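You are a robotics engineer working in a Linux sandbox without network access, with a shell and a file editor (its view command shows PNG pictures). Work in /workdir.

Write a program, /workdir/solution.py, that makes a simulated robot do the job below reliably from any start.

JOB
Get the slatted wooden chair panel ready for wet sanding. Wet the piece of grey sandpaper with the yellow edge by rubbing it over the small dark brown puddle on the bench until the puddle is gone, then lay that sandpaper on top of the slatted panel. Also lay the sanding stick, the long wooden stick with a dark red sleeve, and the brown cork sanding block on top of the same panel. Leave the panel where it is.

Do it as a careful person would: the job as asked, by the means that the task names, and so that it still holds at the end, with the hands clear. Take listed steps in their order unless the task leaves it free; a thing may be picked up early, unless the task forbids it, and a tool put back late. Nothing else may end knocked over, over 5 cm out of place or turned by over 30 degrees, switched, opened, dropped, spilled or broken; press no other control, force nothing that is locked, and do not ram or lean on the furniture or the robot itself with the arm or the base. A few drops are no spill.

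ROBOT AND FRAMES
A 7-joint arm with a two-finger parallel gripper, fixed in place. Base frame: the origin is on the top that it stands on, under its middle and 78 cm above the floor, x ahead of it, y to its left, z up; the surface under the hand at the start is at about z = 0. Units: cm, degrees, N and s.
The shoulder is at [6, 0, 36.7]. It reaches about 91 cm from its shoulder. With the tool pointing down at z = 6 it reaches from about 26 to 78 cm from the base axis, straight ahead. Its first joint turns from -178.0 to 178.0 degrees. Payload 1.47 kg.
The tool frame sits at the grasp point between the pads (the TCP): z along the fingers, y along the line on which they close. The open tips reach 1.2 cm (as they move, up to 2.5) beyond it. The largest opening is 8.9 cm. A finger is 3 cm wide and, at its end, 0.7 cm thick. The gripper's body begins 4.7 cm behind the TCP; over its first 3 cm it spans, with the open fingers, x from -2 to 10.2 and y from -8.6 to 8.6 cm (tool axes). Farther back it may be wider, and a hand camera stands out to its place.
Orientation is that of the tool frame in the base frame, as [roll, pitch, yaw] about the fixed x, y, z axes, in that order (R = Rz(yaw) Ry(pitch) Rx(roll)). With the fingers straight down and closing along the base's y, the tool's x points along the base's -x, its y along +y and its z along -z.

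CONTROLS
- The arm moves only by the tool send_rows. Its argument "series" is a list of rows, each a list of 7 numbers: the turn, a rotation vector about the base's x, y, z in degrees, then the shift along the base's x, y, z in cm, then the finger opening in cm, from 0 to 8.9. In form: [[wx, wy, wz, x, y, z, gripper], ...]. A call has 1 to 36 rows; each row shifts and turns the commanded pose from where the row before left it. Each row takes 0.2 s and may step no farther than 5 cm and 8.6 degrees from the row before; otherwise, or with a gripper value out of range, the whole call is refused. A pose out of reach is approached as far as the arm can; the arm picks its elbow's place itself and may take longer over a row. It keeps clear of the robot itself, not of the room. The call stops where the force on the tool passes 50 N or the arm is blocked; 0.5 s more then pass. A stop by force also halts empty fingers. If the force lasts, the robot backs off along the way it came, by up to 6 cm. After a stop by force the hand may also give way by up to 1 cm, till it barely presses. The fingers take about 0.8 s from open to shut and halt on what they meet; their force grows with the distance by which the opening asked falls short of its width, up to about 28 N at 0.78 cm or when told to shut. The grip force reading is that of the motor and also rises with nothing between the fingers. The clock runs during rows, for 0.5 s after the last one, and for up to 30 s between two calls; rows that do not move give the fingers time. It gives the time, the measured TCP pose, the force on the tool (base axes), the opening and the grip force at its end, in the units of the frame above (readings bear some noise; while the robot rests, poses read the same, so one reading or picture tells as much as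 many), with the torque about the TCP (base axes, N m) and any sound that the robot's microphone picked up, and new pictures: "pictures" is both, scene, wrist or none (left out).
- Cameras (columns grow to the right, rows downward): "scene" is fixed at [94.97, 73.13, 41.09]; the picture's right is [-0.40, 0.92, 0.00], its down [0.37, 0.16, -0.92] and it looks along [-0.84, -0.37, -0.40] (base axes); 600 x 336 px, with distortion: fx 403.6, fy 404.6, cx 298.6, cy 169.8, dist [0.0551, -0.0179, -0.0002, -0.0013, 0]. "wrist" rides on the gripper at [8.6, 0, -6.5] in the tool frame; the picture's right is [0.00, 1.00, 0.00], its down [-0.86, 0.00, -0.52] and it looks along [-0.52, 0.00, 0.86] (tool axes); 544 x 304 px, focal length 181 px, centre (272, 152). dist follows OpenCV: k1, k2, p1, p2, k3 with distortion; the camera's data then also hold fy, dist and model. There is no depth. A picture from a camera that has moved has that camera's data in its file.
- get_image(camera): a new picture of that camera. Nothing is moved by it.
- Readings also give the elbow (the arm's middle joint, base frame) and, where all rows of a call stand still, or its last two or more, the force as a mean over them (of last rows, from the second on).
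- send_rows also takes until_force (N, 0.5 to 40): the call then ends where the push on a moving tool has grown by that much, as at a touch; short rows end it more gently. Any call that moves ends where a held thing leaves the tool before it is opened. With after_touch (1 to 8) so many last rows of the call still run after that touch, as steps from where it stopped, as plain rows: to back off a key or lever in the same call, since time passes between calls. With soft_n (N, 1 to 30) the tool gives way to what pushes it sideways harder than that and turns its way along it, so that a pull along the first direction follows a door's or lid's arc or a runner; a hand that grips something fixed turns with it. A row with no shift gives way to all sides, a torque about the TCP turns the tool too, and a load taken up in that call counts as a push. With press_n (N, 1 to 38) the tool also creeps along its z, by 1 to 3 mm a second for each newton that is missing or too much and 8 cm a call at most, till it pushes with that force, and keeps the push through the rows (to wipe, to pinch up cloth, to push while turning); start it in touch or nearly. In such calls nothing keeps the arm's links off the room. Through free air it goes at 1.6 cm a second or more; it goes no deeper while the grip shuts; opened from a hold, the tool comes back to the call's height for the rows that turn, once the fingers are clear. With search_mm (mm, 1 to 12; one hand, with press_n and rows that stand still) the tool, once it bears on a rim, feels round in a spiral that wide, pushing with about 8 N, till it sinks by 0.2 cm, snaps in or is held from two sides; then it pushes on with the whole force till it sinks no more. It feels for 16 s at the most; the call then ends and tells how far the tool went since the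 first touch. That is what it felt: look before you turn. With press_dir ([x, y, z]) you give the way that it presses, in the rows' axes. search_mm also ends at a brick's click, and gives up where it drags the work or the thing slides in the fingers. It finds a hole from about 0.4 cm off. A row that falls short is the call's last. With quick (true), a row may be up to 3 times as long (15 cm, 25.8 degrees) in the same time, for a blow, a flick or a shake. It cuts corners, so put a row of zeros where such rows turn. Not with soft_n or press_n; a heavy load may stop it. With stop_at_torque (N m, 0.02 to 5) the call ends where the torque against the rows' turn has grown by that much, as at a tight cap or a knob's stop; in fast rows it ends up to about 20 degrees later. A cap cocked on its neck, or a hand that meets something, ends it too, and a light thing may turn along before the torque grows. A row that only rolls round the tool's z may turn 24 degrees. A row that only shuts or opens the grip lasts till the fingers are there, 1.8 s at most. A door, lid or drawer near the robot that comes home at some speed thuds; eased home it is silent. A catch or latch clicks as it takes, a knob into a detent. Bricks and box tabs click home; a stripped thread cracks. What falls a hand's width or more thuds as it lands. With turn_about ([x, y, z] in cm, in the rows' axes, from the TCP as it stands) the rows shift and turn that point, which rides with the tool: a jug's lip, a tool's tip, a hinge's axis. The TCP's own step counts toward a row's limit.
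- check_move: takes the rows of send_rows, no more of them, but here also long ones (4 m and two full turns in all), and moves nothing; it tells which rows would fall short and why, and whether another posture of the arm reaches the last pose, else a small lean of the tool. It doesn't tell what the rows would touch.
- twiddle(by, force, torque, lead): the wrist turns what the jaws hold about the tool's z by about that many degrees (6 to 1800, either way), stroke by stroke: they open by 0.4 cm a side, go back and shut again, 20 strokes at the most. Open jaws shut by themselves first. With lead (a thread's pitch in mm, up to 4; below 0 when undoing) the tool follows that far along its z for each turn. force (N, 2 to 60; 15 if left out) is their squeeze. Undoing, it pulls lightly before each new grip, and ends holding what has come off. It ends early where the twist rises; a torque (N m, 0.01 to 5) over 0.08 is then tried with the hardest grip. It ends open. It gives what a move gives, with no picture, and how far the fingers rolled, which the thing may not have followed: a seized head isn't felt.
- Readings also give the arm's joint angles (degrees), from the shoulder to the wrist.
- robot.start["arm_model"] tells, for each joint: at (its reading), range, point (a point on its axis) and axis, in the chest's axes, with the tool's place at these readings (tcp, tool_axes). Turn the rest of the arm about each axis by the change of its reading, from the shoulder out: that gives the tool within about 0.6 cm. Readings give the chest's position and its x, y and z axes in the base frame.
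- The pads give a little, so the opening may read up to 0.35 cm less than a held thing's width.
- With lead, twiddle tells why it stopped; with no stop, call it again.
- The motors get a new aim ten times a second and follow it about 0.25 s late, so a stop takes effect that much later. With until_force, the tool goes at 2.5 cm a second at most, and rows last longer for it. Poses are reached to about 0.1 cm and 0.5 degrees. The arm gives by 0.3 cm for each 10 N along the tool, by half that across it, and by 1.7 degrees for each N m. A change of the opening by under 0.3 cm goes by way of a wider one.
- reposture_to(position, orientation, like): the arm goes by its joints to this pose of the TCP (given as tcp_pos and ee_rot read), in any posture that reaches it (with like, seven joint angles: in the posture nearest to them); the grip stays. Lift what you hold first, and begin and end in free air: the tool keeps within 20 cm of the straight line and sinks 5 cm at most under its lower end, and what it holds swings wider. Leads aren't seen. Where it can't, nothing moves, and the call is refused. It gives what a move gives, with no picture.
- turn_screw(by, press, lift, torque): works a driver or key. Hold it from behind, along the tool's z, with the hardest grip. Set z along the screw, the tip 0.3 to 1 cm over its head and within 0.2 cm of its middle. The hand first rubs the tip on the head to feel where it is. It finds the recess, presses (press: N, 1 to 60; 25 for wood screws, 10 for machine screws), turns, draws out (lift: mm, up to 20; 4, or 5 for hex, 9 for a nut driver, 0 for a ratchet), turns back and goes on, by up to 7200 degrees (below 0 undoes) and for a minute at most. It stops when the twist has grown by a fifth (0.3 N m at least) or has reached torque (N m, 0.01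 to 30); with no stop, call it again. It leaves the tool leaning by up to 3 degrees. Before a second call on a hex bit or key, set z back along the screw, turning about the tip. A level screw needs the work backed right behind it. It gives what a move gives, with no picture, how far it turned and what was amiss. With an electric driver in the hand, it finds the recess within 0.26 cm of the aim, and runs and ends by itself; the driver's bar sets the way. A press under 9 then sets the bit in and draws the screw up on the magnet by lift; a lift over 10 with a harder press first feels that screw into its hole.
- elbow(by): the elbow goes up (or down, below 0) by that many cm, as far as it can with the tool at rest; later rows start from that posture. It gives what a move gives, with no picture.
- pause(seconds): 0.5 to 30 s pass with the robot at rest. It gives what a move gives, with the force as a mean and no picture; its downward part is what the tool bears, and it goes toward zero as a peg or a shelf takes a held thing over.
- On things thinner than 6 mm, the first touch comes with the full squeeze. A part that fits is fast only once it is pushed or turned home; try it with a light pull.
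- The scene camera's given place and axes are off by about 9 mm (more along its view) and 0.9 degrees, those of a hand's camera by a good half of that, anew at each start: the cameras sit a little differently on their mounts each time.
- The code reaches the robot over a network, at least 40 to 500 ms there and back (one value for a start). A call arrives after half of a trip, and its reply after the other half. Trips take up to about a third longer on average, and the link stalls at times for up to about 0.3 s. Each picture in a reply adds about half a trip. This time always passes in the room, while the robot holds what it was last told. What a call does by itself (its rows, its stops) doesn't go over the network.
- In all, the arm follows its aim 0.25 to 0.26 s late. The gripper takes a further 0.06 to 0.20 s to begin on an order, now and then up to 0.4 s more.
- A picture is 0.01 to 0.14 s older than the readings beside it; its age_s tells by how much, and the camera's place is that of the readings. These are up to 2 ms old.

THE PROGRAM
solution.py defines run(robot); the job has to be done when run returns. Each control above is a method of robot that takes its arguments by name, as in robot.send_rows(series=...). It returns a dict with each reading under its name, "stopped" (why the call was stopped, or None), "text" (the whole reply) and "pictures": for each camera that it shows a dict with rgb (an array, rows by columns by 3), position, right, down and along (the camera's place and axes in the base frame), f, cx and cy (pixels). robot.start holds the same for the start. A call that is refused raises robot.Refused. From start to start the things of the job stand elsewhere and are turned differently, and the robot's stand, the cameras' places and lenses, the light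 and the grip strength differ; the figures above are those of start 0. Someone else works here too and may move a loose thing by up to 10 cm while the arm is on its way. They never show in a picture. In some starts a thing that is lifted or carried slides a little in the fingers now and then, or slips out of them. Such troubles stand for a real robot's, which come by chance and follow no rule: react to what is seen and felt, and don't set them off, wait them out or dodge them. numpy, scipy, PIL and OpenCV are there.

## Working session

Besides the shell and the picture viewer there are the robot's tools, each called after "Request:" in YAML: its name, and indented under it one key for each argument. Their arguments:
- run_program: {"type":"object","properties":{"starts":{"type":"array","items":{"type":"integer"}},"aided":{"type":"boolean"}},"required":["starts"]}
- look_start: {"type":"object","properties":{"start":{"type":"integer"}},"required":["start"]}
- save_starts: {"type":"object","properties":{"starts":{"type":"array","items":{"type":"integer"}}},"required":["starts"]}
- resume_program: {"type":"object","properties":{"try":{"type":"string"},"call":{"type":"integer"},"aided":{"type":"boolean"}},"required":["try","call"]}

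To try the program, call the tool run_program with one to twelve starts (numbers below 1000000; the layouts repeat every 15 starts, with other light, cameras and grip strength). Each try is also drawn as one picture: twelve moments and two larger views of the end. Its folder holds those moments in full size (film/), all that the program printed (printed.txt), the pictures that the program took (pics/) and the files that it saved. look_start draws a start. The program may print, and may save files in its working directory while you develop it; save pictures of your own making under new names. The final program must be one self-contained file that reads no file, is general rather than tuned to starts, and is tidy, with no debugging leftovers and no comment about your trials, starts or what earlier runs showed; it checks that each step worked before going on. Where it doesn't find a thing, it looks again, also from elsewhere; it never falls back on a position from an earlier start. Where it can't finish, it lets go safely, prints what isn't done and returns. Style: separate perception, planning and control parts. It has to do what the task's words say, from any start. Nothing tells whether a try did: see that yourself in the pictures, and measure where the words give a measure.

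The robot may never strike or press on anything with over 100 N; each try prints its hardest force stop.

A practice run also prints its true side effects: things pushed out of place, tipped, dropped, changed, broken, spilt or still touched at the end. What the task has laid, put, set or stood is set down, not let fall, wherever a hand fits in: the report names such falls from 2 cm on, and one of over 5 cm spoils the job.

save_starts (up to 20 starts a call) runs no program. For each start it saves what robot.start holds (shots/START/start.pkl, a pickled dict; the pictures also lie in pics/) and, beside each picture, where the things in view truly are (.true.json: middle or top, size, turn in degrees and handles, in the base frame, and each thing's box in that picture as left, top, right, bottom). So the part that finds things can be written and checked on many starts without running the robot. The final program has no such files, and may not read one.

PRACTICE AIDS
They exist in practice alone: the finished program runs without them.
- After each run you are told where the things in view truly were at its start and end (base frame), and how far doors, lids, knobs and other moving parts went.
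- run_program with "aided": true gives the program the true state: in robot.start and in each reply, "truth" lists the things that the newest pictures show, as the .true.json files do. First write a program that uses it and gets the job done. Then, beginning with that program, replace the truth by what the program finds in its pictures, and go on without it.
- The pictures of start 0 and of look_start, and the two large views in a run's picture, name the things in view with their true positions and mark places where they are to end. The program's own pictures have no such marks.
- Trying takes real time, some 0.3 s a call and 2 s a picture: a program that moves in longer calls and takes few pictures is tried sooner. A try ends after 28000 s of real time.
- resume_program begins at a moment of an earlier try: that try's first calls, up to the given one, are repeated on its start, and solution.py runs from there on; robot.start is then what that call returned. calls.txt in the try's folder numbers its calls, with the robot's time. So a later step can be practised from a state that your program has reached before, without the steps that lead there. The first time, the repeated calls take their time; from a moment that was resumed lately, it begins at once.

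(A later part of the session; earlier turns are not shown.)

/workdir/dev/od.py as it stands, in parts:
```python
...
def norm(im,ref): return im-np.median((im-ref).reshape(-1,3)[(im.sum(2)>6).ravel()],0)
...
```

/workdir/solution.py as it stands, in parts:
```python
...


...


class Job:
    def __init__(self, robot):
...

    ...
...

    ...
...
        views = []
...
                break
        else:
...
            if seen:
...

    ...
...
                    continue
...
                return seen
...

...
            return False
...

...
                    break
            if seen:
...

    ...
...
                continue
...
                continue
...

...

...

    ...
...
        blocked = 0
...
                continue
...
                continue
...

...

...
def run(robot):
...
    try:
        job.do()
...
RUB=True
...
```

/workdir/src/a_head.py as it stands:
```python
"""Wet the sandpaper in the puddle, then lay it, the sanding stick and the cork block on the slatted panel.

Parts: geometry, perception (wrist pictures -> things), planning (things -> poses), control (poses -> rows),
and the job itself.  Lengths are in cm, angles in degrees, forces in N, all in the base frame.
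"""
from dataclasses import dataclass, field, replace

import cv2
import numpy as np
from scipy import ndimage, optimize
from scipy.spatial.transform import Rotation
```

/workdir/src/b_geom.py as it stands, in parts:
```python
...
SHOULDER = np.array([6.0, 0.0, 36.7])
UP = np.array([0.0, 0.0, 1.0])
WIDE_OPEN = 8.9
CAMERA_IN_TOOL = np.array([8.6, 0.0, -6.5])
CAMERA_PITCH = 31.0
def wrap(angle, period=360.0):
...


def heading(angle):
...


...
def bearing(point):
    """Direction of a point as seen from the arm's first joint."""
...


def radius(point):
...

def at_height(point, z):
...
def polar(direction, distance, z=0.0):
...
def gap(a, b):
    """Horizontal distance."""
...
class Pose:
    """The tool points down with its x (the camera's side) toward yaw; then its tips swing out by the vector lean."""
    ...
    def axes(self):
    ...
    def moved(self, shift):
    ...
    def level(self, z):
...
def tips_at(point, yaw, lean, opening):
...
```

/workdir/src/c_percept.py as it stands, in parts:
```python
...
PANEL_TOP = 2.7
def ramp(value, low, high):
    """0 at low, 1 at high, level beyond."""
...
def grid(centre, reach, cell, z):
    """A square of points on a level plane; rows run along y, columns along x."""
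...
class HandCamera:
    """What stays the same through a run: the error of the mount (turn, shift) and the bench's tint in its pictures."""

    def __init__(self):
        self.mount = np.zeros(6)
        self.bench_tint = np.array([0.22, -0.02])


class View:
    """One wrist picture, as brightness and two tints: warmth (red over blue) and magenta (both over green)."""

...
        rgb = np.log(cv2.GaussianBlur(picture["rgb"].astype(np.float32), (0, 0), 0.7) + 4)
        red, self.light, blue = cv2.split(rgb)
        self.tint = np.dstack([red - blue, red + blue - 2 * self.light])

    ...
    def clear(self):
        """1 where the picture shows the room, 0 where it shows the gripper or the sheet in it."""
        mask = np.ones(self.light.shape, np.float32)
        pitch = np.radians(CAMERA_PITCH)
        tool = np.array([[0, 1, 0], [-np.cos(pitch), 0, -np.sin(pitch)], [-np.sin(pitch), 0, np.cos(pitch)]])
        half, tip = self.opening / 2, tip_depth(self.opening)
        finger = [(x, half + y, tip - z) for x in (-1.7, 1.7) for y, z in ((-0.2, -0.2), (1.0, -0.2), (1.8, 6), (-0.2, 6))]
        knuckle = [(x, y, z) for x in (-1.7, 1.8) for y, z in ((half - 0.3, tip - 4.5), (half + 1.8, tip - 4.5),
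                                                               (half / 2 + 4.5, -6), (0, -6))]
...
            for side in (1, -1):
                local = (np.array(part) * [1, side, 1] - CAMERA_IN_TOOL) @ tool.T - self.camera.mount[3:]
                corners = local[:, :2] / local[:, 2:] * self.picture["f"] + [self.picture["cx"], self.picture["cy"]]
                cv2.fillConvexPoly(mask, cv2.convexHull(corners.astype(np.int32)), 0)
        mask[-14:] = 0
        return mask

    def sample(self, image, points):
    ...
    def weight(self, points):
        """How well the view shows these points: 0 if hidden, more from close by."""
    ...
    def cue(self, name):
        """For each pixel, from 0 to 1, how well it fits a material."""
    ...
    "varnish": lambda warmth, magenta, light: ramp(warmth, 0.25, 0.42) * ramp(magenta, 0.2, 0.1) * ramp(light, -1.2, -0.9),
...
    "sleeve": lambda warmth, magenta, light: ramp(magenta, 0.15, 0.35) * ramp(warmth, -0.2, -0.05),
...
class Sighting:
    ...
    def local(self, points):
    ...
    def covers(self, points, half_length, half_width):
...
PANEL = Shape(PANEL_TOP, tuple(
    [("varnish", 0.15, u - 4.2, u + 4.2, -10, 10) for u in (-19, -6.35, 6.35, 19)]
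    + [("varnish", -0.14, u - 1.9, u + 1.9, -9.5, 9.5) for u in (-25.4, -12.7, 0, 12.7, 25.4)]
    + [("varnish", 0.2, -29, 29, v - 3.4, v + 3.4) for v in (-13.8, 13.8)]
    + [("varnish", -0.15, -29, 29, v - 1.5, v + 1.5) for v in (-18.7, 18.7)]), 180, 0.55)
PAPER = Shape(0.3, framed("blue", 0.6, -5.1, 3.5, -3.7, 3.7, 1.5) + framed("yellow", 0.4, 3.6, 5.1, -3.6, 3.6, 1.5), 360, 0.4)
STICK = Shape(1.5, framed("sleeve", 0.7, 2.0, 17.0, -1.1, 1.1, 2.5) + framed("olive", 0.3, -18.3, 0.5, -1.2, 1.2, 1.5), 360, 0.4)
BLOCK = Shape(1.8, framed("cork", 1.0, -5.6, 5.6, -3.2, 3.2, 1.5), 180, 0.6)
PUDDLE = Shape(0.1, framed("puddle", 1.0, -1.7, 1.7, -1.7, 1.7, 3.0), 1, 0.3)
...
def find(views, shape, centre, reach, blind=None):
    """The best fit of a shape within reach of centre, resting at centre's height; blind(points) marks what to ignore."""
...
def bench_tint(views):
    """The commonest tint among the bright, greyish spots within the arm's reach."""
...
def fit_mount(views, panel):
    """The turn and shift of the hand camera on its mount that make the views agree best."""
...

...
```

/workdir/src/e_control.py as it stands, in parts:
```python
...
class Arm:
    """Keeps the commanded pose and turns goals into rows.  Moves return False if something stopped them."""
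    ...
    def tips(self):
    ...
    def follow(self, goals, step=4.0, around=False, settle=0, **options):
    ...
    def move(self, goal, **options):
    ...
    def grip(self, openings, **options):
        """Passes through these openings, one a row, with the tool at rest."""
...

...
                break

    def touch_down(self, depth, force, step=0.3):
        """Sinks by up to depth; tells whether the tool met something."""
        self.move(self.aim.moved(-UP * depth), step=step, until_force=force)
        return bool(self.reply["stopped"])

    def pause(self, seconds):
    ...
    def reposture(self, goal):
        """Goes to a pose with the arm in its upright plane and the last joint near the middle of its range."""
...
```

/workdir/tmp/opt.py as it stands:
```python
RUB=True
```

View /workdir/tmp/a.png

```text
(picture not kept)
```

```bash
cd /workdir; python3 - <<'EOF'
s=open('src/c_percept.py').read()
s=s.replace('''"cork": lambda warmth, magenta, light: ramp(warmth, 0.12, 0.24) * ramp(magenta, 0.25, 0.12) * ramp(light, -1.2, -0.9),''',
'''"cork": lambda warmth, magenta, light: ramp(warmth - magenta, 0.13, 0.26) * ramp(light, -1.2, -0.9),''')
s+='''def liquid_depth(before, views, site, hidden):
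    """How much browner than bare bench each spot round site is.  before shows the bench with the untouched puddle."""
    points = grid(site, 9.0, 0.15, 0.0)
    bare = before.sample(before.tint[..., 0], points)
    puddle = ndimage.binary_dilation(before.sample(before.cue("puddle"), points) > 0.3, iterations=3)
    bare = cv2.inpaint(np.clip(bare * 100 + 100, 0, 255).astype(np.uint8), puddle.astype(np.uint8), 8, cv2.INPAINT_TELEA)
    depth = np.zeros(bare.shape)
    for view in views:
        shown = (view.weight(points) > 0) & ~hidden(points) & (np.linalg.norm(points - at_height(site, 0), axis=-1) < 9)
        browner = view.sample(view.tint[..., 0], points) - bare / 100.0
        browner = cv2.GaussianBlur(browner - np.median(browner[shown]), (0, 0), 1.0)
        depth = np.maximum(depth, (browner - 0.2) * shown)
    return points, depth


'''
s=s.replace('''    def __init__(self, picture, camera, opening):
        self.picture, self.camera, self.opening = picture, camera, opening''','''    def __init__(self, picture, camera, opening, with_sheet=False):
        self.picture, self.camera, self.opening, self.with_sheet = picture, camera, opening, with_sheet''')
s=s.replace('''        for part in (finger, knuckle):
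''','''        sheet = [(x, y, tip + z) for x, y, z in ((7.5, 1.5, 0), (2, 5.2, 0), (-5, 5.2, 0), (7.5, 0, 0), (-5, 0, -2))]
        for part in (finger, knuckle, sheet) if self.with_sheet else (finger, knuckle):
''').replace('0 where it shows the gripper.','0 where it shows the gripper or the sheet in it.')
open('src/c_percept.py','w').write(s)
s=open('src/e_control.py').read()
s=s[:s.index('    def can_reach')].rstrip()+'\n\n\n'
s=s.replace('''    def touch_down(''','''    def squeeze(self, **options):
        """Shuts the fingers and waits until they have come to rest."""
        for _ in range(6):
            before = self.width
            self.grip([0.0] * 3, **options)
            if self.reply["grip_force"] > 12 and abs(self.width - before) < 0.1:
                break

    def touch_down(''')
open('src/e_control.py','w').write(s)
EOF
cat > src/d_plan.py <<'EOF'
# ---------------------------------------------------------------------------------------------------- planning

ARM_SPAN, WRIST_TO_TCP, WRIST_OFFSET = 64.9, 24.7, 7.6
PINCH_OPENING, LOOSE_OPENING = 4.5, 1.0


@dataclass(frozen=True)
class Item:
    """A thing to be laid on the panel, at spot (u away from the robot, v toward the side that it comes from)."""
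    name: str
    shape: Shape
    length: float
    width: float
    spot: tuple


SANDPAPER = Item("sandpaper", PAPER, 10.4, 7.6, (6.35, -8.5))
SANDING_STICK = Item("sanding stick", STICK, 36.6, 2.8, (0.0, 2.0))
SANDING_BLOCK = Item("sanding block", BLOCK, 11.0, 6.2, (-6.35, 10.0))


def in_reach(pose, margin=1.0):
    z = pose.axes[:, 2]
    flange = pose.pos - WRIST_TO_TCP * z - SHOULDER
    along = flange @ z
    return np.hypot(along, np.linalg.norm(flange - along * z) - WRIST_OFFSET) < ARM_SPAN - margin


def survey_pose(direction, distance=42.0):
    return Pose(polar(direction, distance, 38.0), direction, heading(direction) * CAMERA_PITCH)


def view_pose(point, height=30.0, aside=0.0):
    """A pose that shows point from above, a little over the middle of the picture and so clear of the fingers."""
    direction = bearing(point) + np.degrees(aside / radius(point))
    tilt = float(np.clip((radius(point) - 34) * 1.5, 0, CAMERA_PITCH))
    distance = min(radius(point) + height * np.tan(np.radians(CAMERA_PITCH - tilt - 8)), 76.0)
    pose = Pose(polar(direction, distance, height), direction, heading(direction) * tilt)
    return pose.moved(-pose.axes @ CAMERA_IN_TOOL)


def plan_pinch(sheet, attempt):
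    """Fingertips on the sheet just short of its middle, leaning outward as far as the reach demands."""
    direction = bearing(sheet.pos)
    for inward in (1.5, 2.5, 3.5):
        point = sheet.pos - heading(direction) * (inward - 0.7 * (attempt % 2))
        for tilt in range(15, 41):
            pose = tips_at(point, direction, heading(direction) * tilt, PINCH_OPENING + 0.5 * min(attempt, 2))
            if in_reach(pose):
                return pose
    return None


def clearance(point, obstacles):
    """Distance from a point to the nearest of some boxes (sighting, length, width)."""
    gaps = [np.linalg.norm(np.maximum(np.abs(seen.local(point)) - np.array([length, width]) / 2, 0))
            for seen, length, width in obstacles]
    return min(gaps, default=np.inf)


def plan_grasps(item, seen, obstacles):
    """Grasps across the item, best first: near its middle, upright, and with room for both fingers."""
    yaw = bearing(seen.pos) + wrap(seen.yaw - bearing(seen.pos), 180)
    rated = []
    for along in np.arange(-3.0, 3.1, 1.0):
        middle = seen.pos + heading(yaw) * along
        room = min(clearance(middle + heading(yaw) * x + heading(yaw + 90) * side * (item.width / 2 + 1.2), obstacles)
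                   for x in (-1.5, 1.5) for side in (-1, 1))
        for tilt in (0, 10, 20, 30):
            pose = tips_at(middle + UP * 0.4, yaw, heading(yaw) * tilt, item.width)
            if in_reach(pose) and in_reach(pose.moved(UP * 8)):
                rated.append((abs(along) * 0.2 + tilt * 0.04 - min(room, 1.2) * 2, pose))
    return [pose for _, pose in sorted(rated, key=lambda pair: pair[0])]


def facing_frame(panel, source):
    """The panel with its u axis pointing away from the robot, and the sign of v on the side where source lies."""
    panel = replace(panel, yaw=bearing(panel.pos) + wrap(panel.yaw - bearing(panel.pos), 180))
    return panel, 1.0 if panel.local(source)[1] > 0 else -1.0


def turned_to(grasp, pivot, target, turn):
    """The pose that carries pivot, which rides with the tool at grasp, to target and turns it about the vertical."""
    spin = Rotation.from_euler("z", turn, degrees=True).as_matrix()
    return Pose(target + spin @ (grasp.pos - pivot), grasp.yaw + turn, spin @ grasp.lean)


def plan_set_down(grasp, seen, target, direction):
    """The pose that lays the grasped thing at target along direction, by the smaller turn that the wrist allows."""
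    turn = wrap(direction - seen.yaw, 180)
    options = [turned_to(grasp, seen.pos, target, t) for t in (turn, turn - 180 * np.sign(turn))]
    return min(options, key=lambda pose: abs(pose.twist) > 120)


def rub_strokes(start, size):
    """To and fro across the spot under start, in three lanes."""
    ahead, left = heading(start.yaw), heading(start.yaw + 90)
    corners = [(0, 1), (0, -1), (-0.6, -1), (-0.6, 1), (0.6, 1), (0.6, -1), (0, -1), (0, 0)]
    return [start.moved((ahead * a + left * b) * size) for a, b in corners]


def free_side(site, yaw, obstacles):
    """The level direction across the tool in which the sheet can be slid off site with the most room."""
    return max((heading(yaw + 90), heading(yaw - 90)), key=lambda side: clearance(site + side * 10, obstacles))


EOF
cat > src/f_job.py <<'EOF'
# --------------------------------------------------------------------------------------------------------- job

ITEMS = (SANDPAPER, SANDING_STICK, SANDING_BLOCK)
SHEET_CARRY = 6.5
CARRY_LIFT = 1.8


class Unfinished(Exception):
    """A step cannot be done."""


class Slipped(Exception):
    """The thing has left the fingers."""


class Job:
    def __init__(self, robot):
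        self.arm = Arm(robot)
        self.camera = HandCamera()
        self.first_view = View(robot.start["pictures"]["wrist"], self.camera, WIDE_OPEN)
        self.panel = self.puddle = self.bare_view = None
        self.side = 1.0
        self.seen = {}
        self.open_steps = ["wipe up the puddle"] + [f"lay the {item.name} on the panel" for item in ITEMS]

    # Looking

    def picture(self, with_sheet=False):
        return View(self.arm.reply["pictures"]["wrist"], self.camera, self.arm.width, with_sheet)

    def look(self, pose):
        """Takes the empty hand to pose, rising first if it is low, and takes a picture there."""
        arm = self.arm
        rise = [arm.aim.level(11.0)] if arm.aim.pos[2] < 9.0 else []
        arm.follow(rise + [pose], around=True, settle=1)
        arm.grip([arm.opening], pictures="wrist")
        return self.picture()

    def on_panel(self, points):
        return self.panel.covers(points, 31.5, 17.7)

    def obstacles(self, but):
        things = [(seen, item.length, item.width) for item, seen in self.seen.items() if item is not but]
        return things + [(self.panel, 62.2, 34.5)]

    def sweep(self, again=False):
        self.arm.opening = WIDE_OPEN
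        poses = [survey_pose(d, 52.0) for d in range(105, -106, -35)] if again else map(survey_pose, range(-50, 91, 35))
        return [self.look(pose) for pose in poses]

    def survey(self):
        self.arm.reposture(survey_pose(float(np.clip(bearing(self.arm.aim.pos), -50, 90))))
        views = []
        for again in (False, True):
            views += self.sweep(again)
            self.camera.bench_tint = bench_tint(views)
            self.panel = find(views, PANEL, at_height(SHOULDER, 0), 75)
            if self.panel:
                break
        else:
            raise Unfinished("the panel was not found")
        self.camera.mount = fit_mount(views + [self.first_view], self.panel)
        self.panel = find(views, PANEL, self.panel.pos, 3) or self.panel
        for item in ITEMS:
            seen = find(views, item.shape, at_height(SHOULDER, 0), 92, self.on_panel)
            if seen:
                self.seen[item] = seen

    def search(self, item, views, centre, reach):
        return find(views, item.shape, at_height(centre, 0), reach, self.on_panel)

    def locate(self, item):
        """Where the item is now, from a view straight above it; looks from elsewhere if it is not where it was."""
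        self.arm.opening = WIDE_OPEN
        guess = self.seen[item].pos if item in self.seen else None
        for height, aside in ((28, 0), (36, -8), (30, 8), (28, 0), (34, 0)):
            if guess is None:
                rough = self.search(item, self.sweep(again=True), SHOULDER, 92)
                if not rough:
                    continue
                guess = rough.pos
            seen = self.search(item, [self.look(view_pose(guess, height, aside))], guess, 18)
            if seen and gap(seen.pos, guess) < 5:
                self.seen[item] = seen
                return seen
            guess = seen.pos if seen else None if aside > 0 else guess
        raise Unfinished(f"the {item.name} was not found")

    def still_there(self, item, pose):
        """A last look from just over the item."""
        seen = self.seen[item]
        now = find([self.look(pose)], seen.shape, seen.pos, 4)
        print("last look", item.name, now and (np.round(seen.local(now.pos), 2), round(now.yaw - seen.yaw), round(now.score, 2)))
        if now is None:
            return False
        along, across = seen.local(now.pos)
        return abs(along) < 2.0 and abs(across) < 0.8 and abs(wrap(now.yaw - seen.yaw, 180)) < 12

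    def find_puddle(self):
        """The puddle shines from some sides, so the view in which it is darkest is kept."""
        sheet = self.locate(SANDPAPER)
        guess, reach = sheet.pos, 30
        for height, aside in ((30, 0), (24, 0), (24, -7), (24, 7), (40, 15), (40, -15)):
            view = self.look(view_pose(guess, height, aside))
            seen = find([view], PUDDLE, guess, reach, self.on_panel)
            if seen and reach < 30 and (self.puddle is None or seen.score > self.puddle.score):
                self.puddle, self.bare_view = seen, view
                if seen.score > 0.75:
                    break
            if seen:
                guess, reach = at_height(seen.pos, 0), 6
        if self.puddle is None:
            raise Unfinished("the puddle was not found")

    # Sandpaper

    def holds(self, item):
        return self.arm.width > (0.05 if item is SANDPAPER else 0.9)

    def carry(self, item, goals, **options):
        done = self.arm.follow(goals, **options)
        if not self.holds(item) or (not done and not self.firm_again(item)):
            raise Slipped
        return done

    def firm_again(self, item):
        self.arm.squeeze()
        return self.holds(item)

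    def pinch_sheet(self):
        arm = self.arm
        for attempt in range(6):
            sheet = self.locate(SANDPAPER)
            pinch = plan_pinch(sheet, attempt)
            if pinch is None:
                raise Unfinished("the sandpaper is out of reach")
            arm.opening = PINCH_OPENING + 0.5 * min(attempt, 2)
            if not self.still_there(SANDPAPER, pinch.moved(UP * 7 - heading(pinch.yaw) * 4)):
                continue
            arm.move(pinch.moved(UP * 2))
            if not arm.touch_down(3.0, 3):
                continue
            press = dict(press_n=7 + 2 * min(attempt, 3), press_dir=[0, 0, -1])
            arm.grip([arm.opening] * 2 + list(np.arange(arm.opening - 1, 0, -1)), **press)
            arm.squeeze(**press)
            arm.move(arm.aim.moved(UP * 3 - heading(pinch.yaw) * 1.5), step=1.5)
            if self.holds(SANDPAPER):
                return pinch
        raise Unfinished("the sandpaper could not be picked up")

    def lower_sheet(self, pinch, point):
        """Sets the pinched sheet down on point, as flat as it lay when it was taken."""
        arm = self.arm
        yaw = bearing(point)
        down = tips_at(point, yaw, heading(yaw) * np.linalg.norm(pinch.lean), 0)
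        self.carry(SANDPAPER, [down.level(arm.aim.pos[2]), down.moved(UP * 1.5)], step=3.0, around=True)
        arm.touch_down(2.2, 1.5)
        if not self.firm_again(SANDPAPER):
            raise Slipped

    def soak(self, side):
        """Slow strokes with the fold loose between the fingers: a squeezed sheet takes up less."""
        arm = self.arm
        start = arm.aim.moved(UP * 0.3)
        arm.grip([LOOSE_OPENING] * 2)
        arm.move(start)
        arm.pause(3)
        arm.follow([start.moved(side * 3), start.moved(-side * 4), start], step=0.35)
        arm.pause(3)
        arm.move(start.moved(side * 8.5), step=0.35)
        arm.move(arm.aim.moved(-UP * 0.15))
        arm.squeeze()

    def wipe_puddle(self, pinch):
        arm, site = self.arm, self.puddle.pos
        side = free_side(site, bearing(site), self.obstacles(SANDPAPER))

        def hidden(points):
            return np.zeros(points.shape[:-1], bool)

        whole = liquid_depth(self.bare_view, [self.bare_view], site, hidden)[1].sum()
        target, least = site, 1.0
        for round_ in range(4):
            self.lower_sheet(pinch, target)
            if round_ == 0 and RUB:
                self.carry(SANDPAPER, rub_strokes(arm.aim, 2.5), step=0.8, press_n=2, press_dir=[0, 0, -1])
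            self.soak(side)
            lifted = arm.aim.moved(UP * 5)
            beside = lifted.moved(at_height(site - arm.tips, 0) + side * 11 - heading(lifted.yaw) * 2)
            self.carry(SANDPAPER, [lifted, beside], step=2.0, settle=1, pictures="both")
            points, depth = liquid_depth(self.bare_view, [self.picture(with_sheet=True)], site, hidden)
            left = depth.sum() / whole
            print("left", round(left, 3), "width", arm.width)
            if round_ >= 1 and (left < 0.03 or left > least - 0.01):
                break
            least = min(least, left)
            patch = ndimage.gaussian_filter(depth, 10)
            target = points[np.unravel_index(patch.argmax(), patch.shape)]
        if left < 0.25:
            self.open_steps.remove("wipe up the puddle")

    def lay_sheet(self, pinch):
        arm = self.arm
        self.carry(SANDPAPER, [arm.aim.moved(UP * (SHEET_CARRY - arm.tips[2]))])
        self.lower_sheet(pinch, self.spot(SANDPAPER))
        arm.grip([1.0, 2.0, 3.0, 4.0, 4.0])
        arm.move(arm.aim.moved(UP * 5), step=1.0)

    # Stick and block

    def spot(self, item):
        return at_height(self.panel.point(item.spot[0], item.spot[1] * self.side), PANEL_TOP)

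    def pick(self, item):
        arm = self.arm
        blocked = 0
        for _ in range(7):
            seen = self.locate(item)
            grasps = plan_grasps(item, seen, self.obstacles(item))
            if not grasps:
                raise Unfinished(f"the {item.name} is out of reach")
            grasp = grasps[blocked % len(grasps)]
            arm.opening = item.width + 1.8
            if not self.still_there(item, grasp.moved(UP * 9)):
                continue
            arm.move(grasp.moved(UP * 3.5))
            if arm.touch_down(3.5, 5, step=0.5):
                blocked += 1
                continue
            arm.squeeze()
            print(item.name, "width", arm.width, arm.reply["grip_force"])
            if self.holds(item):
                return grasp
            arm.grip([item.width + 1.8] * 2)
        raise Unfinished(f"the {item.name} could not be picked up")

    def lay(self, item, grasp):
        arm = self.arm
        down = plan_set_down(grasp, self.seen[item], self.spot(item), self.panel.yaw)
        height = down.pos[2] + CARRY_LIFT
        self.carry(item, [grasp.level(height)], step=1.5)
        print("lifted", arm.reply["contact_force"], arm.reply["moment"])
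        self.carry(item, [down.level(height)], step=2.5)
        touched = arm.touch_down(CARRY_LIFT + 1.0, 5)
        print("set down", touched, arm.aim.pos[2] - down.pos[2], arm.width)
        if not self.holds(item):
            raise Slipped
        arm.grip([arm.width + 0.5, item.width + 1.6, item.width + 1.6])
        arm.move(arm.aim.moved(UP * 5), step=1.5)

    # The whole job

    def do(self):
        self.survey()
        self.find_puddle()
        self.panel, self.side = facing_frame(self.panel, self.puddle.pos)
        for item in ITEMS:
            for _ in range(5):
                try:
                    if item is SANDPAPER:
                        pinch = self.pinch_sheet()
                        if "wipe up the puddle" in self.open_steps:
                            self.wipe_puddle(pinch)
                        self.lay_sheet(pinch)
                    else:
                        self.lay(item, self.pick(item))
                except Slipped:
                    print("slipped", item.name, self.arm.reply["text"])
                    self.seen[item] = replace(self.seen[item], pos=at_height(self.arm.tips, 0))
                    continue
                self.seen[item] = replace(self.seen[item], pos=self.spot(item), yaw=self.panel.yaw)
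                self.arm.opening = WIDE_OPEN
                self.look(view_pose(self.spot(item), 28))
                self.open_steps.remove(f"lay the {item.name} on the panel")
                break
        self.look(view_pose(self.puddle.pos, 24))
        self.look(view_pose(self.panel.pos, 45))


def run(robot):
    job = Job(robot)
    try:
        job.do()
    except Unfinished as trouble:
        print("Stopped:", trouble)
    print("Not done: " + "; ".join(job.open_steps) if job.open_steps else "Done.")
EOF
cat > dev/hook.py <<'EOF'


import pickle, traceback
_run = run
class _Spy:
    def __init__(s, robot):
        s._r = robot; s.start = robot.start; s.Refused = robot.Refused; s.n = 0; s.log = open('log.txt', 'w'); s.shots = []
    def __getattr__(s, name):
        f = getattr(s._r, name)
        def call(**k):
            r = f(**k); s.n += 1
            who = [fr.name for fr in traceback.extract_stack() if fr.name not in ('call', '_send', 'follow', 'run', 'do', '<module>')][-3:]
            T = ' '.join('%s%s%s' % (t['name'][-5:], t['centre'], ('y%d t%d' % (t['yaw'], t['tilt'])) if 'yaw' in t else '') for t in r.get('truth', []) if t['name'] in ('grey sandpaper', 'sanding stick', 'sanding block')) if r.get('pictures') else ''
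            s.log.write('%d t%s %s p%s F%s w%s g%s %s %s %s\n' % (s.n, r.get('time_s'), '/'.join(who), r.get('tcp_pos'), r.get('contact_force'), r.get('width'), r.get('grip_force'), str(r.get('stopped') or '')[:90], r.get('sound', ''), T)); s.log.flush()
            if r.get('pictures'): s.shots.append((s.n, who, r['pictures'], r.get('width'), r.get('truth'), r.get('tcp_pos')))
            return r
        return call
def run(robot):
    spy = _Spy(robot); init = Job.__init__; jobs = []
    def spy_init(self, r): init(self, r); jobs.append(self)
    Job.__init__ = spy_init
    try: _run(spy)
    finally:
        Job.__init__ = init; j = jobs[0]
        pickle.dump(dict(shots=spy.shots, start=robot.start['pictures'], mount=j.camera.mount, tint=j.camera.bench_tint,
                         panel=j.panel and (j.panel.pos, j.panel.yaw), puddle=j.puddle and j.puddle.pos, bare=j.bare_view and j.bare_view.picture), open('dump.pkl', 'wb'))
EOF
cat > build.sh <<'EOF'
#!/bin/bash
cd /workdir
cat src/a_head.py src/b_geom.py src/c_percept.py src/d_plan.py src/e_control.py src/f_job.py > solution.py
for f in "$@"; do cat $f >> solution.py; done
python3 -c "import ast;ast.parse(open('/workdir/solution.py').read())"
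EOF
chmod +x build.sh; echo "RUB=True" > tmp/opt.py; ./build.sh tmp/opt.py dev/hook.py
```

```text
(no output)
```

Request:
run_program:
  starts: [0,4,8,9]
  aided: true

```text
start 0: the program ran to its end; ended at 250 s after 108 calls; force stops 0; side effects: none; picture: runs/016_start0/film.png
truly, at the start (base frame, cm): grey sandpaper middle [49.0, 63.6, 0.2], its own corners [[51.4, 70.0, 0.4], [44.2, 67.3, 0.2], [46.9, 57.9, 1.1], [54.2, 59.6, 0.0]], 100% lying open; slatted chair panel middle [10.0, 45.8, 1.4], turned 92.0 degrees; sanding stick middle [35.3, 51.8, 1.4], turned -82.0 degrees; sanding block middle [39.9, 16.6, 1.5], turned -8.0 degrees
truly, at the end (base frame, cm): grey sandpaper middle [0.9, 53.2, 3.4], its own corners [[-1.2, 59.4, 3.5], [-3.3, 52.1, 2.7], [1.5, 47.5, 3.7], [6.0, 53.0, 2.7]], 76% lying open; slatted chair panel middle [10.0, 45.8, 1.4], turned 92.0 degrees; sanding stick middle [12.2, 46.1, 4.1], turned -88.0 degrees; sanding block middle [20.6, 39.9, 4.2], turned 92.0 degrees
last look sandpaper (array([-0.04, -0.14]), 0, 0.79)
left 0.04 width 0.21
left 0.076 width 0.16
last look sanding stick (array([ 1.16, -0.  ]), 1, 0.75)
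sanding stick width 2.84 28.1
lifted [-0.6, 0.5, -1.2] [-0.01, 0.04, 0.03]
set down True -0.017225575051662112 2.84
last look sanding block (array([ 0.32, -0.11]), 0, 0.86)
sanding block width 6.2 27.7
lifted [-0.5, 0.1, 0.4] [0.03, 0.03, 0.01]
set down True 0.17916673554857532 6.2
Done.

start 4: the program ran to its end; ended at 335 s after 153 calls; force stops 0; side effects: none; picture: runs/016_start4/film.png
truly, at the start (base frame, cm): grey sandpaper middle [59.0, 63.6, 0.2], its own corners [[61.4, 70.0, 0.4], [54.2, 67.3, 0.2], [56.9, 57.9, 1.1], [64.2, 59.6, 0.0]], 100% lying open; slatted chair panel middle [20.0, 45.8, 1.4], turned 92.0 degrees; sanding stick middle [46.2, 50.7, 1.4], turned -80.0 degrees; sanding block middle [49.0, 23.3, 1.5], turned -46.0 degrees
truly, at the end (base frame, cm): grey sandpaper middle [12.4, 53.0, 3.3], its own corners [[8.9, 58.5, 2.7], [8.5, 50.8, 2.7], [12.8, 47.6, 3.6], [17.8, 53.1, 2.7]], 81% lying open; slatted chair panel middle [20.0, 45.8, 1.4], turned 92.0 degrees; sanding stick middle [22.0, 46.2, 4.1], turned -89.0 degrees; sanding block middle [30.2, 39.9, 4.2], turned 92.0 degrees
last look sandpaper (array([0., 0.]), 0, 0.73)
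left 0.082 width 0.15
left 0.057 width 0.18
left 0.023 width 0.16
last look sanding stick (array([ 1.22, -0.01]), 1, 0.75)
sanding stick width 2.82 20.6
lifted [0.4, -0.4, -0.2] [0.03, -0.04, 0.04]
set down True -0.05722557505166126 2.82
last look sanding block (array([ 0.6, -0.1]), 0, 0.82)
sanding block width 0.01 15.8
last look sanding block (array([ 0.32, -0.11]), 0, 0.82)
sanding block width 6.22 20.9
lifted [-0.5, 0.3, -0.3] [-0.01, -0.04, 0.02]
slipped sanding block time_s: 281.9
tcp_pos: [40.28, 28.6, 6.92]
ee_rot: [179.6, -0.4, 27.4]
contact_force: [-0.9, 1.6, -1.1]
moment: [-0.12, -0.13, -0.02]
width: 0.0
grip_force: 16.5
joint angles: [52.8, 26.4, -11.3, 133.1, 12.7, 21.1, 3.5]
elbow: [17.14, 13.58, 60.74]
joints allow a turn about the tool's z of: [210.0, -230.0]
chest position: [0.0, 0.01, 36.7]
chest axes: [[1.0, 0.0001, 0.0], [-0.0001, 1.0, 0.0], [0.0, 0.0, 1.0]]
stopped in row 13: the held thing left the tool; the commanded pose is now the measured one
last look sanding block (array([-0.35, -0.01]), 0, 0.77)
sanding block width 6.19 20.8
slipped sanding block time_s: 300.2
tcp_pos: [45.1, 23.34, 7.06]
ee_rot: [179.9, -0.1, -2.2]
contact_force: [0.2, -0.8, 0.1]
moment: [-0.02, -0.01, 0.01]
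width: 0.0
grip_force: 15.5
joint angles: [45.3, 27.5, -12.9, 130.9, 15.1, 23.0, 22.1]
elbow: [19.45, 11.87, 60.52]
joints allow a turn about the tool's z of: [190.0, -250.0]
chest position: [0.0, 0.01, 36.7]
chest axes: [[1.0, 0.0, 0.0], [0.0, 1.0, 0.0], [0.0, 0.0, 1.0]]
stopped in row 4: the held thing left the tool; the commanded pose is now the measured one
last look sanding block (array([-0.15, -0.  ]), 0, 0.77)
sanding block width 6.22 21.4
lifted [0.3, 0.1, 0.1] [0.0, 0.0, 0.02]
set down True -0.060833264451424895 6.22
Done.

start 8: the program ran to its end; ended at 367 s after 177 calls; force stops 0; side effects: none; picture: runs/016_start8/film.png
truly, at the start (base frame, cm): grey sandpaper middle [62.0, 28.0, 0.2], its own corners [[68.2, 30.9, 0.4], [61.2, 34.1, 0.2], [56.4, 25.5, 1.1], [62.8, 21.5, 0.0]], 100% lying open; slatted chair panel middle [21.7, 43.0, 1.4], turned 47.0 degrees; sanding stick middle [48.5, 28.5, 1.4], turned 51.0 degrees; sanding block middle [24.5, 8.0, 1.5], turned -94.0 degrees; crumpled sandpaper scrap middle [58.3, -0.4, 0.4], its own corners [[59.9, 0.0, 0.1], [57.7, 1.1, 0.0], [56.6, -0.9, 0.0], [59.1, -1.8, 0.1]], 100% lying open; crumpled paper scrap middle [63.6, 0.9, 0.6], its own corners [[65.8, 3.4, 0.3], [61.9, 4.2, 0.4], [61.4, -2.0, 0.0], [66.0, -2.4, 0.1]], 100% lying open
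truly, at the end (base frame, cm): grey sandpaper middle [21.4, 54.6, 3.9], its own corners [[22.8, 61.0, 2.7], [17.1, 56.0, 2.7], [19.2, 49.8, 6.5], [25.5, 51.3, 2.7]], 75% lying open; slatted chair panel middle [21.7, 43.0, 1.4], turned 47.0 degrees; sanding stick middle [23.2, 41.2, 4.1], turned 47.0 degrees; sanding block middle [24.5, 8.0, 1.5], turned -94.0 degrees
last look sandpaper (array([0., 0.]), 0, 0.81)
left 0.028 width 0.3
left 0.037 width 0.22
last look sanding stick (array([-0.65, -0.07]), 0, 0.56)
sanding stick width 2.83 27.8
lifted [-0.3, -0.9, -0.8] [-0.05, 0.05, -0.01]
set down True -0.0272255750516619 2.83
Stopped: the sanding block was not found
Not done: lay the sanding block on the panel

start 9: the program ran to its end; ended at 258 s after 117 calls; force stops 0; side effects: none; picture: runs/016_start9/film.png
truly, at the start (base frame, cm): grey sandpaper middle [54.0, 63.6, 0.2], its own corners [[56.4, 70.0, 0.4], [49.2, 67.3, 0.2], [51.9, 57.9, 1.1], [59.2, 59.6, 0.0]], 100% lying open; slatted chair panel middle [15.0, 45.8, 1.4], turned 92.0 degrees; sanding stick middle [41.2, 50.7, 1.4], turned -80.0 degrees; sanding block middle [38.8, 19.3, 1.5], turned 96.0 degrees
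truly, at the end (base frame, cm): grey sandpaper middle [5.9, 53.5, 3.7], its own corners [[3.8, 59.7, 2.7], [1.8, 52.2, 2.7], [6.3, 47.9, 5.0], [11.0, 53.0, 2.7]], 76% lying open; slatted chair panel middle [15.0, 45.8, 1.4], turned 92.0 degrees; sanding stick middle [17.2, 46.1, 4.1], turned -89.0 degrees; sanding block middle [25.3, 40.0, 4.2], turned 93.0 degrees
last look sandpaper (array([-0.04, -0.14]), 0, 0.8)
left 0.025 width 0.22
left 0.023 width 0.24
last look sanding stick (array([ 1.17, -0.01]), 0, 0.77)
sanding stick width 2.86 27.5
lifted [-0.7, 0.7, 0.4] [0.04, 0.02, -0.02]
set down True 0.012774424948338137 2.86
last look sanding block (array([-0.31, -0.13]), 1, 0.85)
sanding block width 6.28 27.6
lifted [0.3, -0.2, 1.0] [-0.02, -0.01, -0.03]
set down True 0.1291667355485746 6.28
Done.
```

```bash
cd /workdir; ls; ls runs | tail -20; cat build.sh; wc -l src/*; cat src/a_head.py src/b_geom.py
```

```text
build.sh
dev
pics
runs
shots
solution.py
src
start0
tmp
014_start14
014_start15
014_start2
014_start3
014_start4
014_start5
014_start6
014_start7
014_start8
014_start9
015_start19
015_start2
015_start3
015_start4
015_start5
015_start8
016_start0
016_start4
016_start8
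016_start9
#!/bin/bash
cd /workdir
cat src/a_head.py src/b_geom.py src/c_percept.py src/d_plan.py src/e_control.py src/f_job.py > solution.py
for f in "$@"; do cat $f >> solution.py; done
python3 -c "import ast;ast.parse(open('/workdir/solution.py').read())"
   12 src/a_head.py
   93 src/b_geom.py
  255 src/c_percept.py
  106 src/d_plan.py
   90 src/e_control.py
  286 src/f_job.py
  842 total
"""Wet the sandpaper in the puddle, then lay it, the sanding stick and the cork block on the slatted panel.

Parts: geometry, perception (wrist pictures -> things), planning (things -> poses), control (poses -> rows),
and the job itself.  Lengths are in cm, angles in degrees, forces in N, all in the base frame.
"""
from dataclasses import dataclass, field, replace

import cv2
import numpy as np
from scipy import ndimage, optimize
from scipy.spatial.transform import Rotation

# ---------------------------------------------------------------------------------------------------- geometry

SHOULDER = np.array([6.0, 0.0, 36.7])
UP = np.array([0.0, 0.0, 1.0])
WIDE_OPEN = 8.9
CAMERA_IN_TOOL = np.array([8.6, 0.0, -6.5])
CAMERA_PITCH = 31.0


def wrap(angle, period=360.0):
    return (angle + period / 2) % period - period / 2


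def heading(angle):
    return np.array([np.cos(np.radians(angle)), np.sin(np.radians(angle)), 0.0])


def angle_of(vector):
    return float(np.degrees(np.arctan2(vector[1], vector[0])))


def bearing(point):
    """Direction of a point as seen from the arm's first joint."""
    return angle_of(np.asarray(point)[:2] - SHOULDER[:2])


def radius(point):
    return float(np.linalg.norm(np.asarray(point)[:2] - SHOULDER[:2]))


def at_height(point, z):
    return np.array([point[0], point[1], z], float)


def polar(direction, distance, z=0.0):
    return at_height(SHOULDER + heading(direction) * distance, z)


def gap(a, b):
    """Horizontal distance."""
    return float(np.linalg.norm(np.asarray(a)[:2] - np.asarray(b)[:2]))


def lean_rotation(lean):
    return Rotation.from_rotvec([lean[1], -lean[0], 0.0], degrees=True).as_matrix()


@dataclass(frozen=True)
class Pose:
    """The tool points down with its x (the camera's side) toward yaw; then its tips swing out by the vector lean."""
    pos: np.ndarray
    yaw: float
    lean: np.ndarray = field(default_factory=lambda: np.zeros(3))

    @property
    def axes(self):
        x = heading(self.yaw)
        return lean_rotation(self.lean) @ np.column_stack([x, np.cross(-UP, x), -UP])

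    @property
    def twist(self):
        """Yaw counted from the arm's own direction, which is about the last joint's angle."""
        return wrap(self.yaw - bearing(self.pos))

    def moved(self, shift):
        return replace(self, pos=self.pos + shift)

    def level(self, z):
        return replace(self, pos=at_height(self.pos, z))

    @staticmethod
    def from_reading(reply):
        axes = Rotation.from_euler("xyz", reply["ee_rot"], degrees=True).as_matrix()
        lean = heading(angle_of(axes[:, 2])) * np.degrees(np.arccos(np.clip(-axes[2, 2], -1, 1)))
        return Pose(np.array(reply["tcp_pos"], float), angle_of(lean_rotation(lean).T @ axes[:, 0]), lean)


def tip_depth(opening):
    """How far the fingertips reach beyond the TCP; they swing on links of 5.5 cm."""
    return np.sqrt(5.5 ** 2 - (opening / 2 - 0.9) ** 2) - 3.0


def tip_offset(pose, opening):
    """From the TCP to the middle of the fingertips' lowest edge."""
    x, _, z = pose.axes.T
    return z * tip_depth(opening) - x * 1.5 * np.clip(x[2] / 0.05, -1, 1)


def tips_at(point, yaw, lean, opening):
    pose = Pose(np.asarray(point, float), yaw, lean)
    return pose.moved(-tip_offset(pose, opening))
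```

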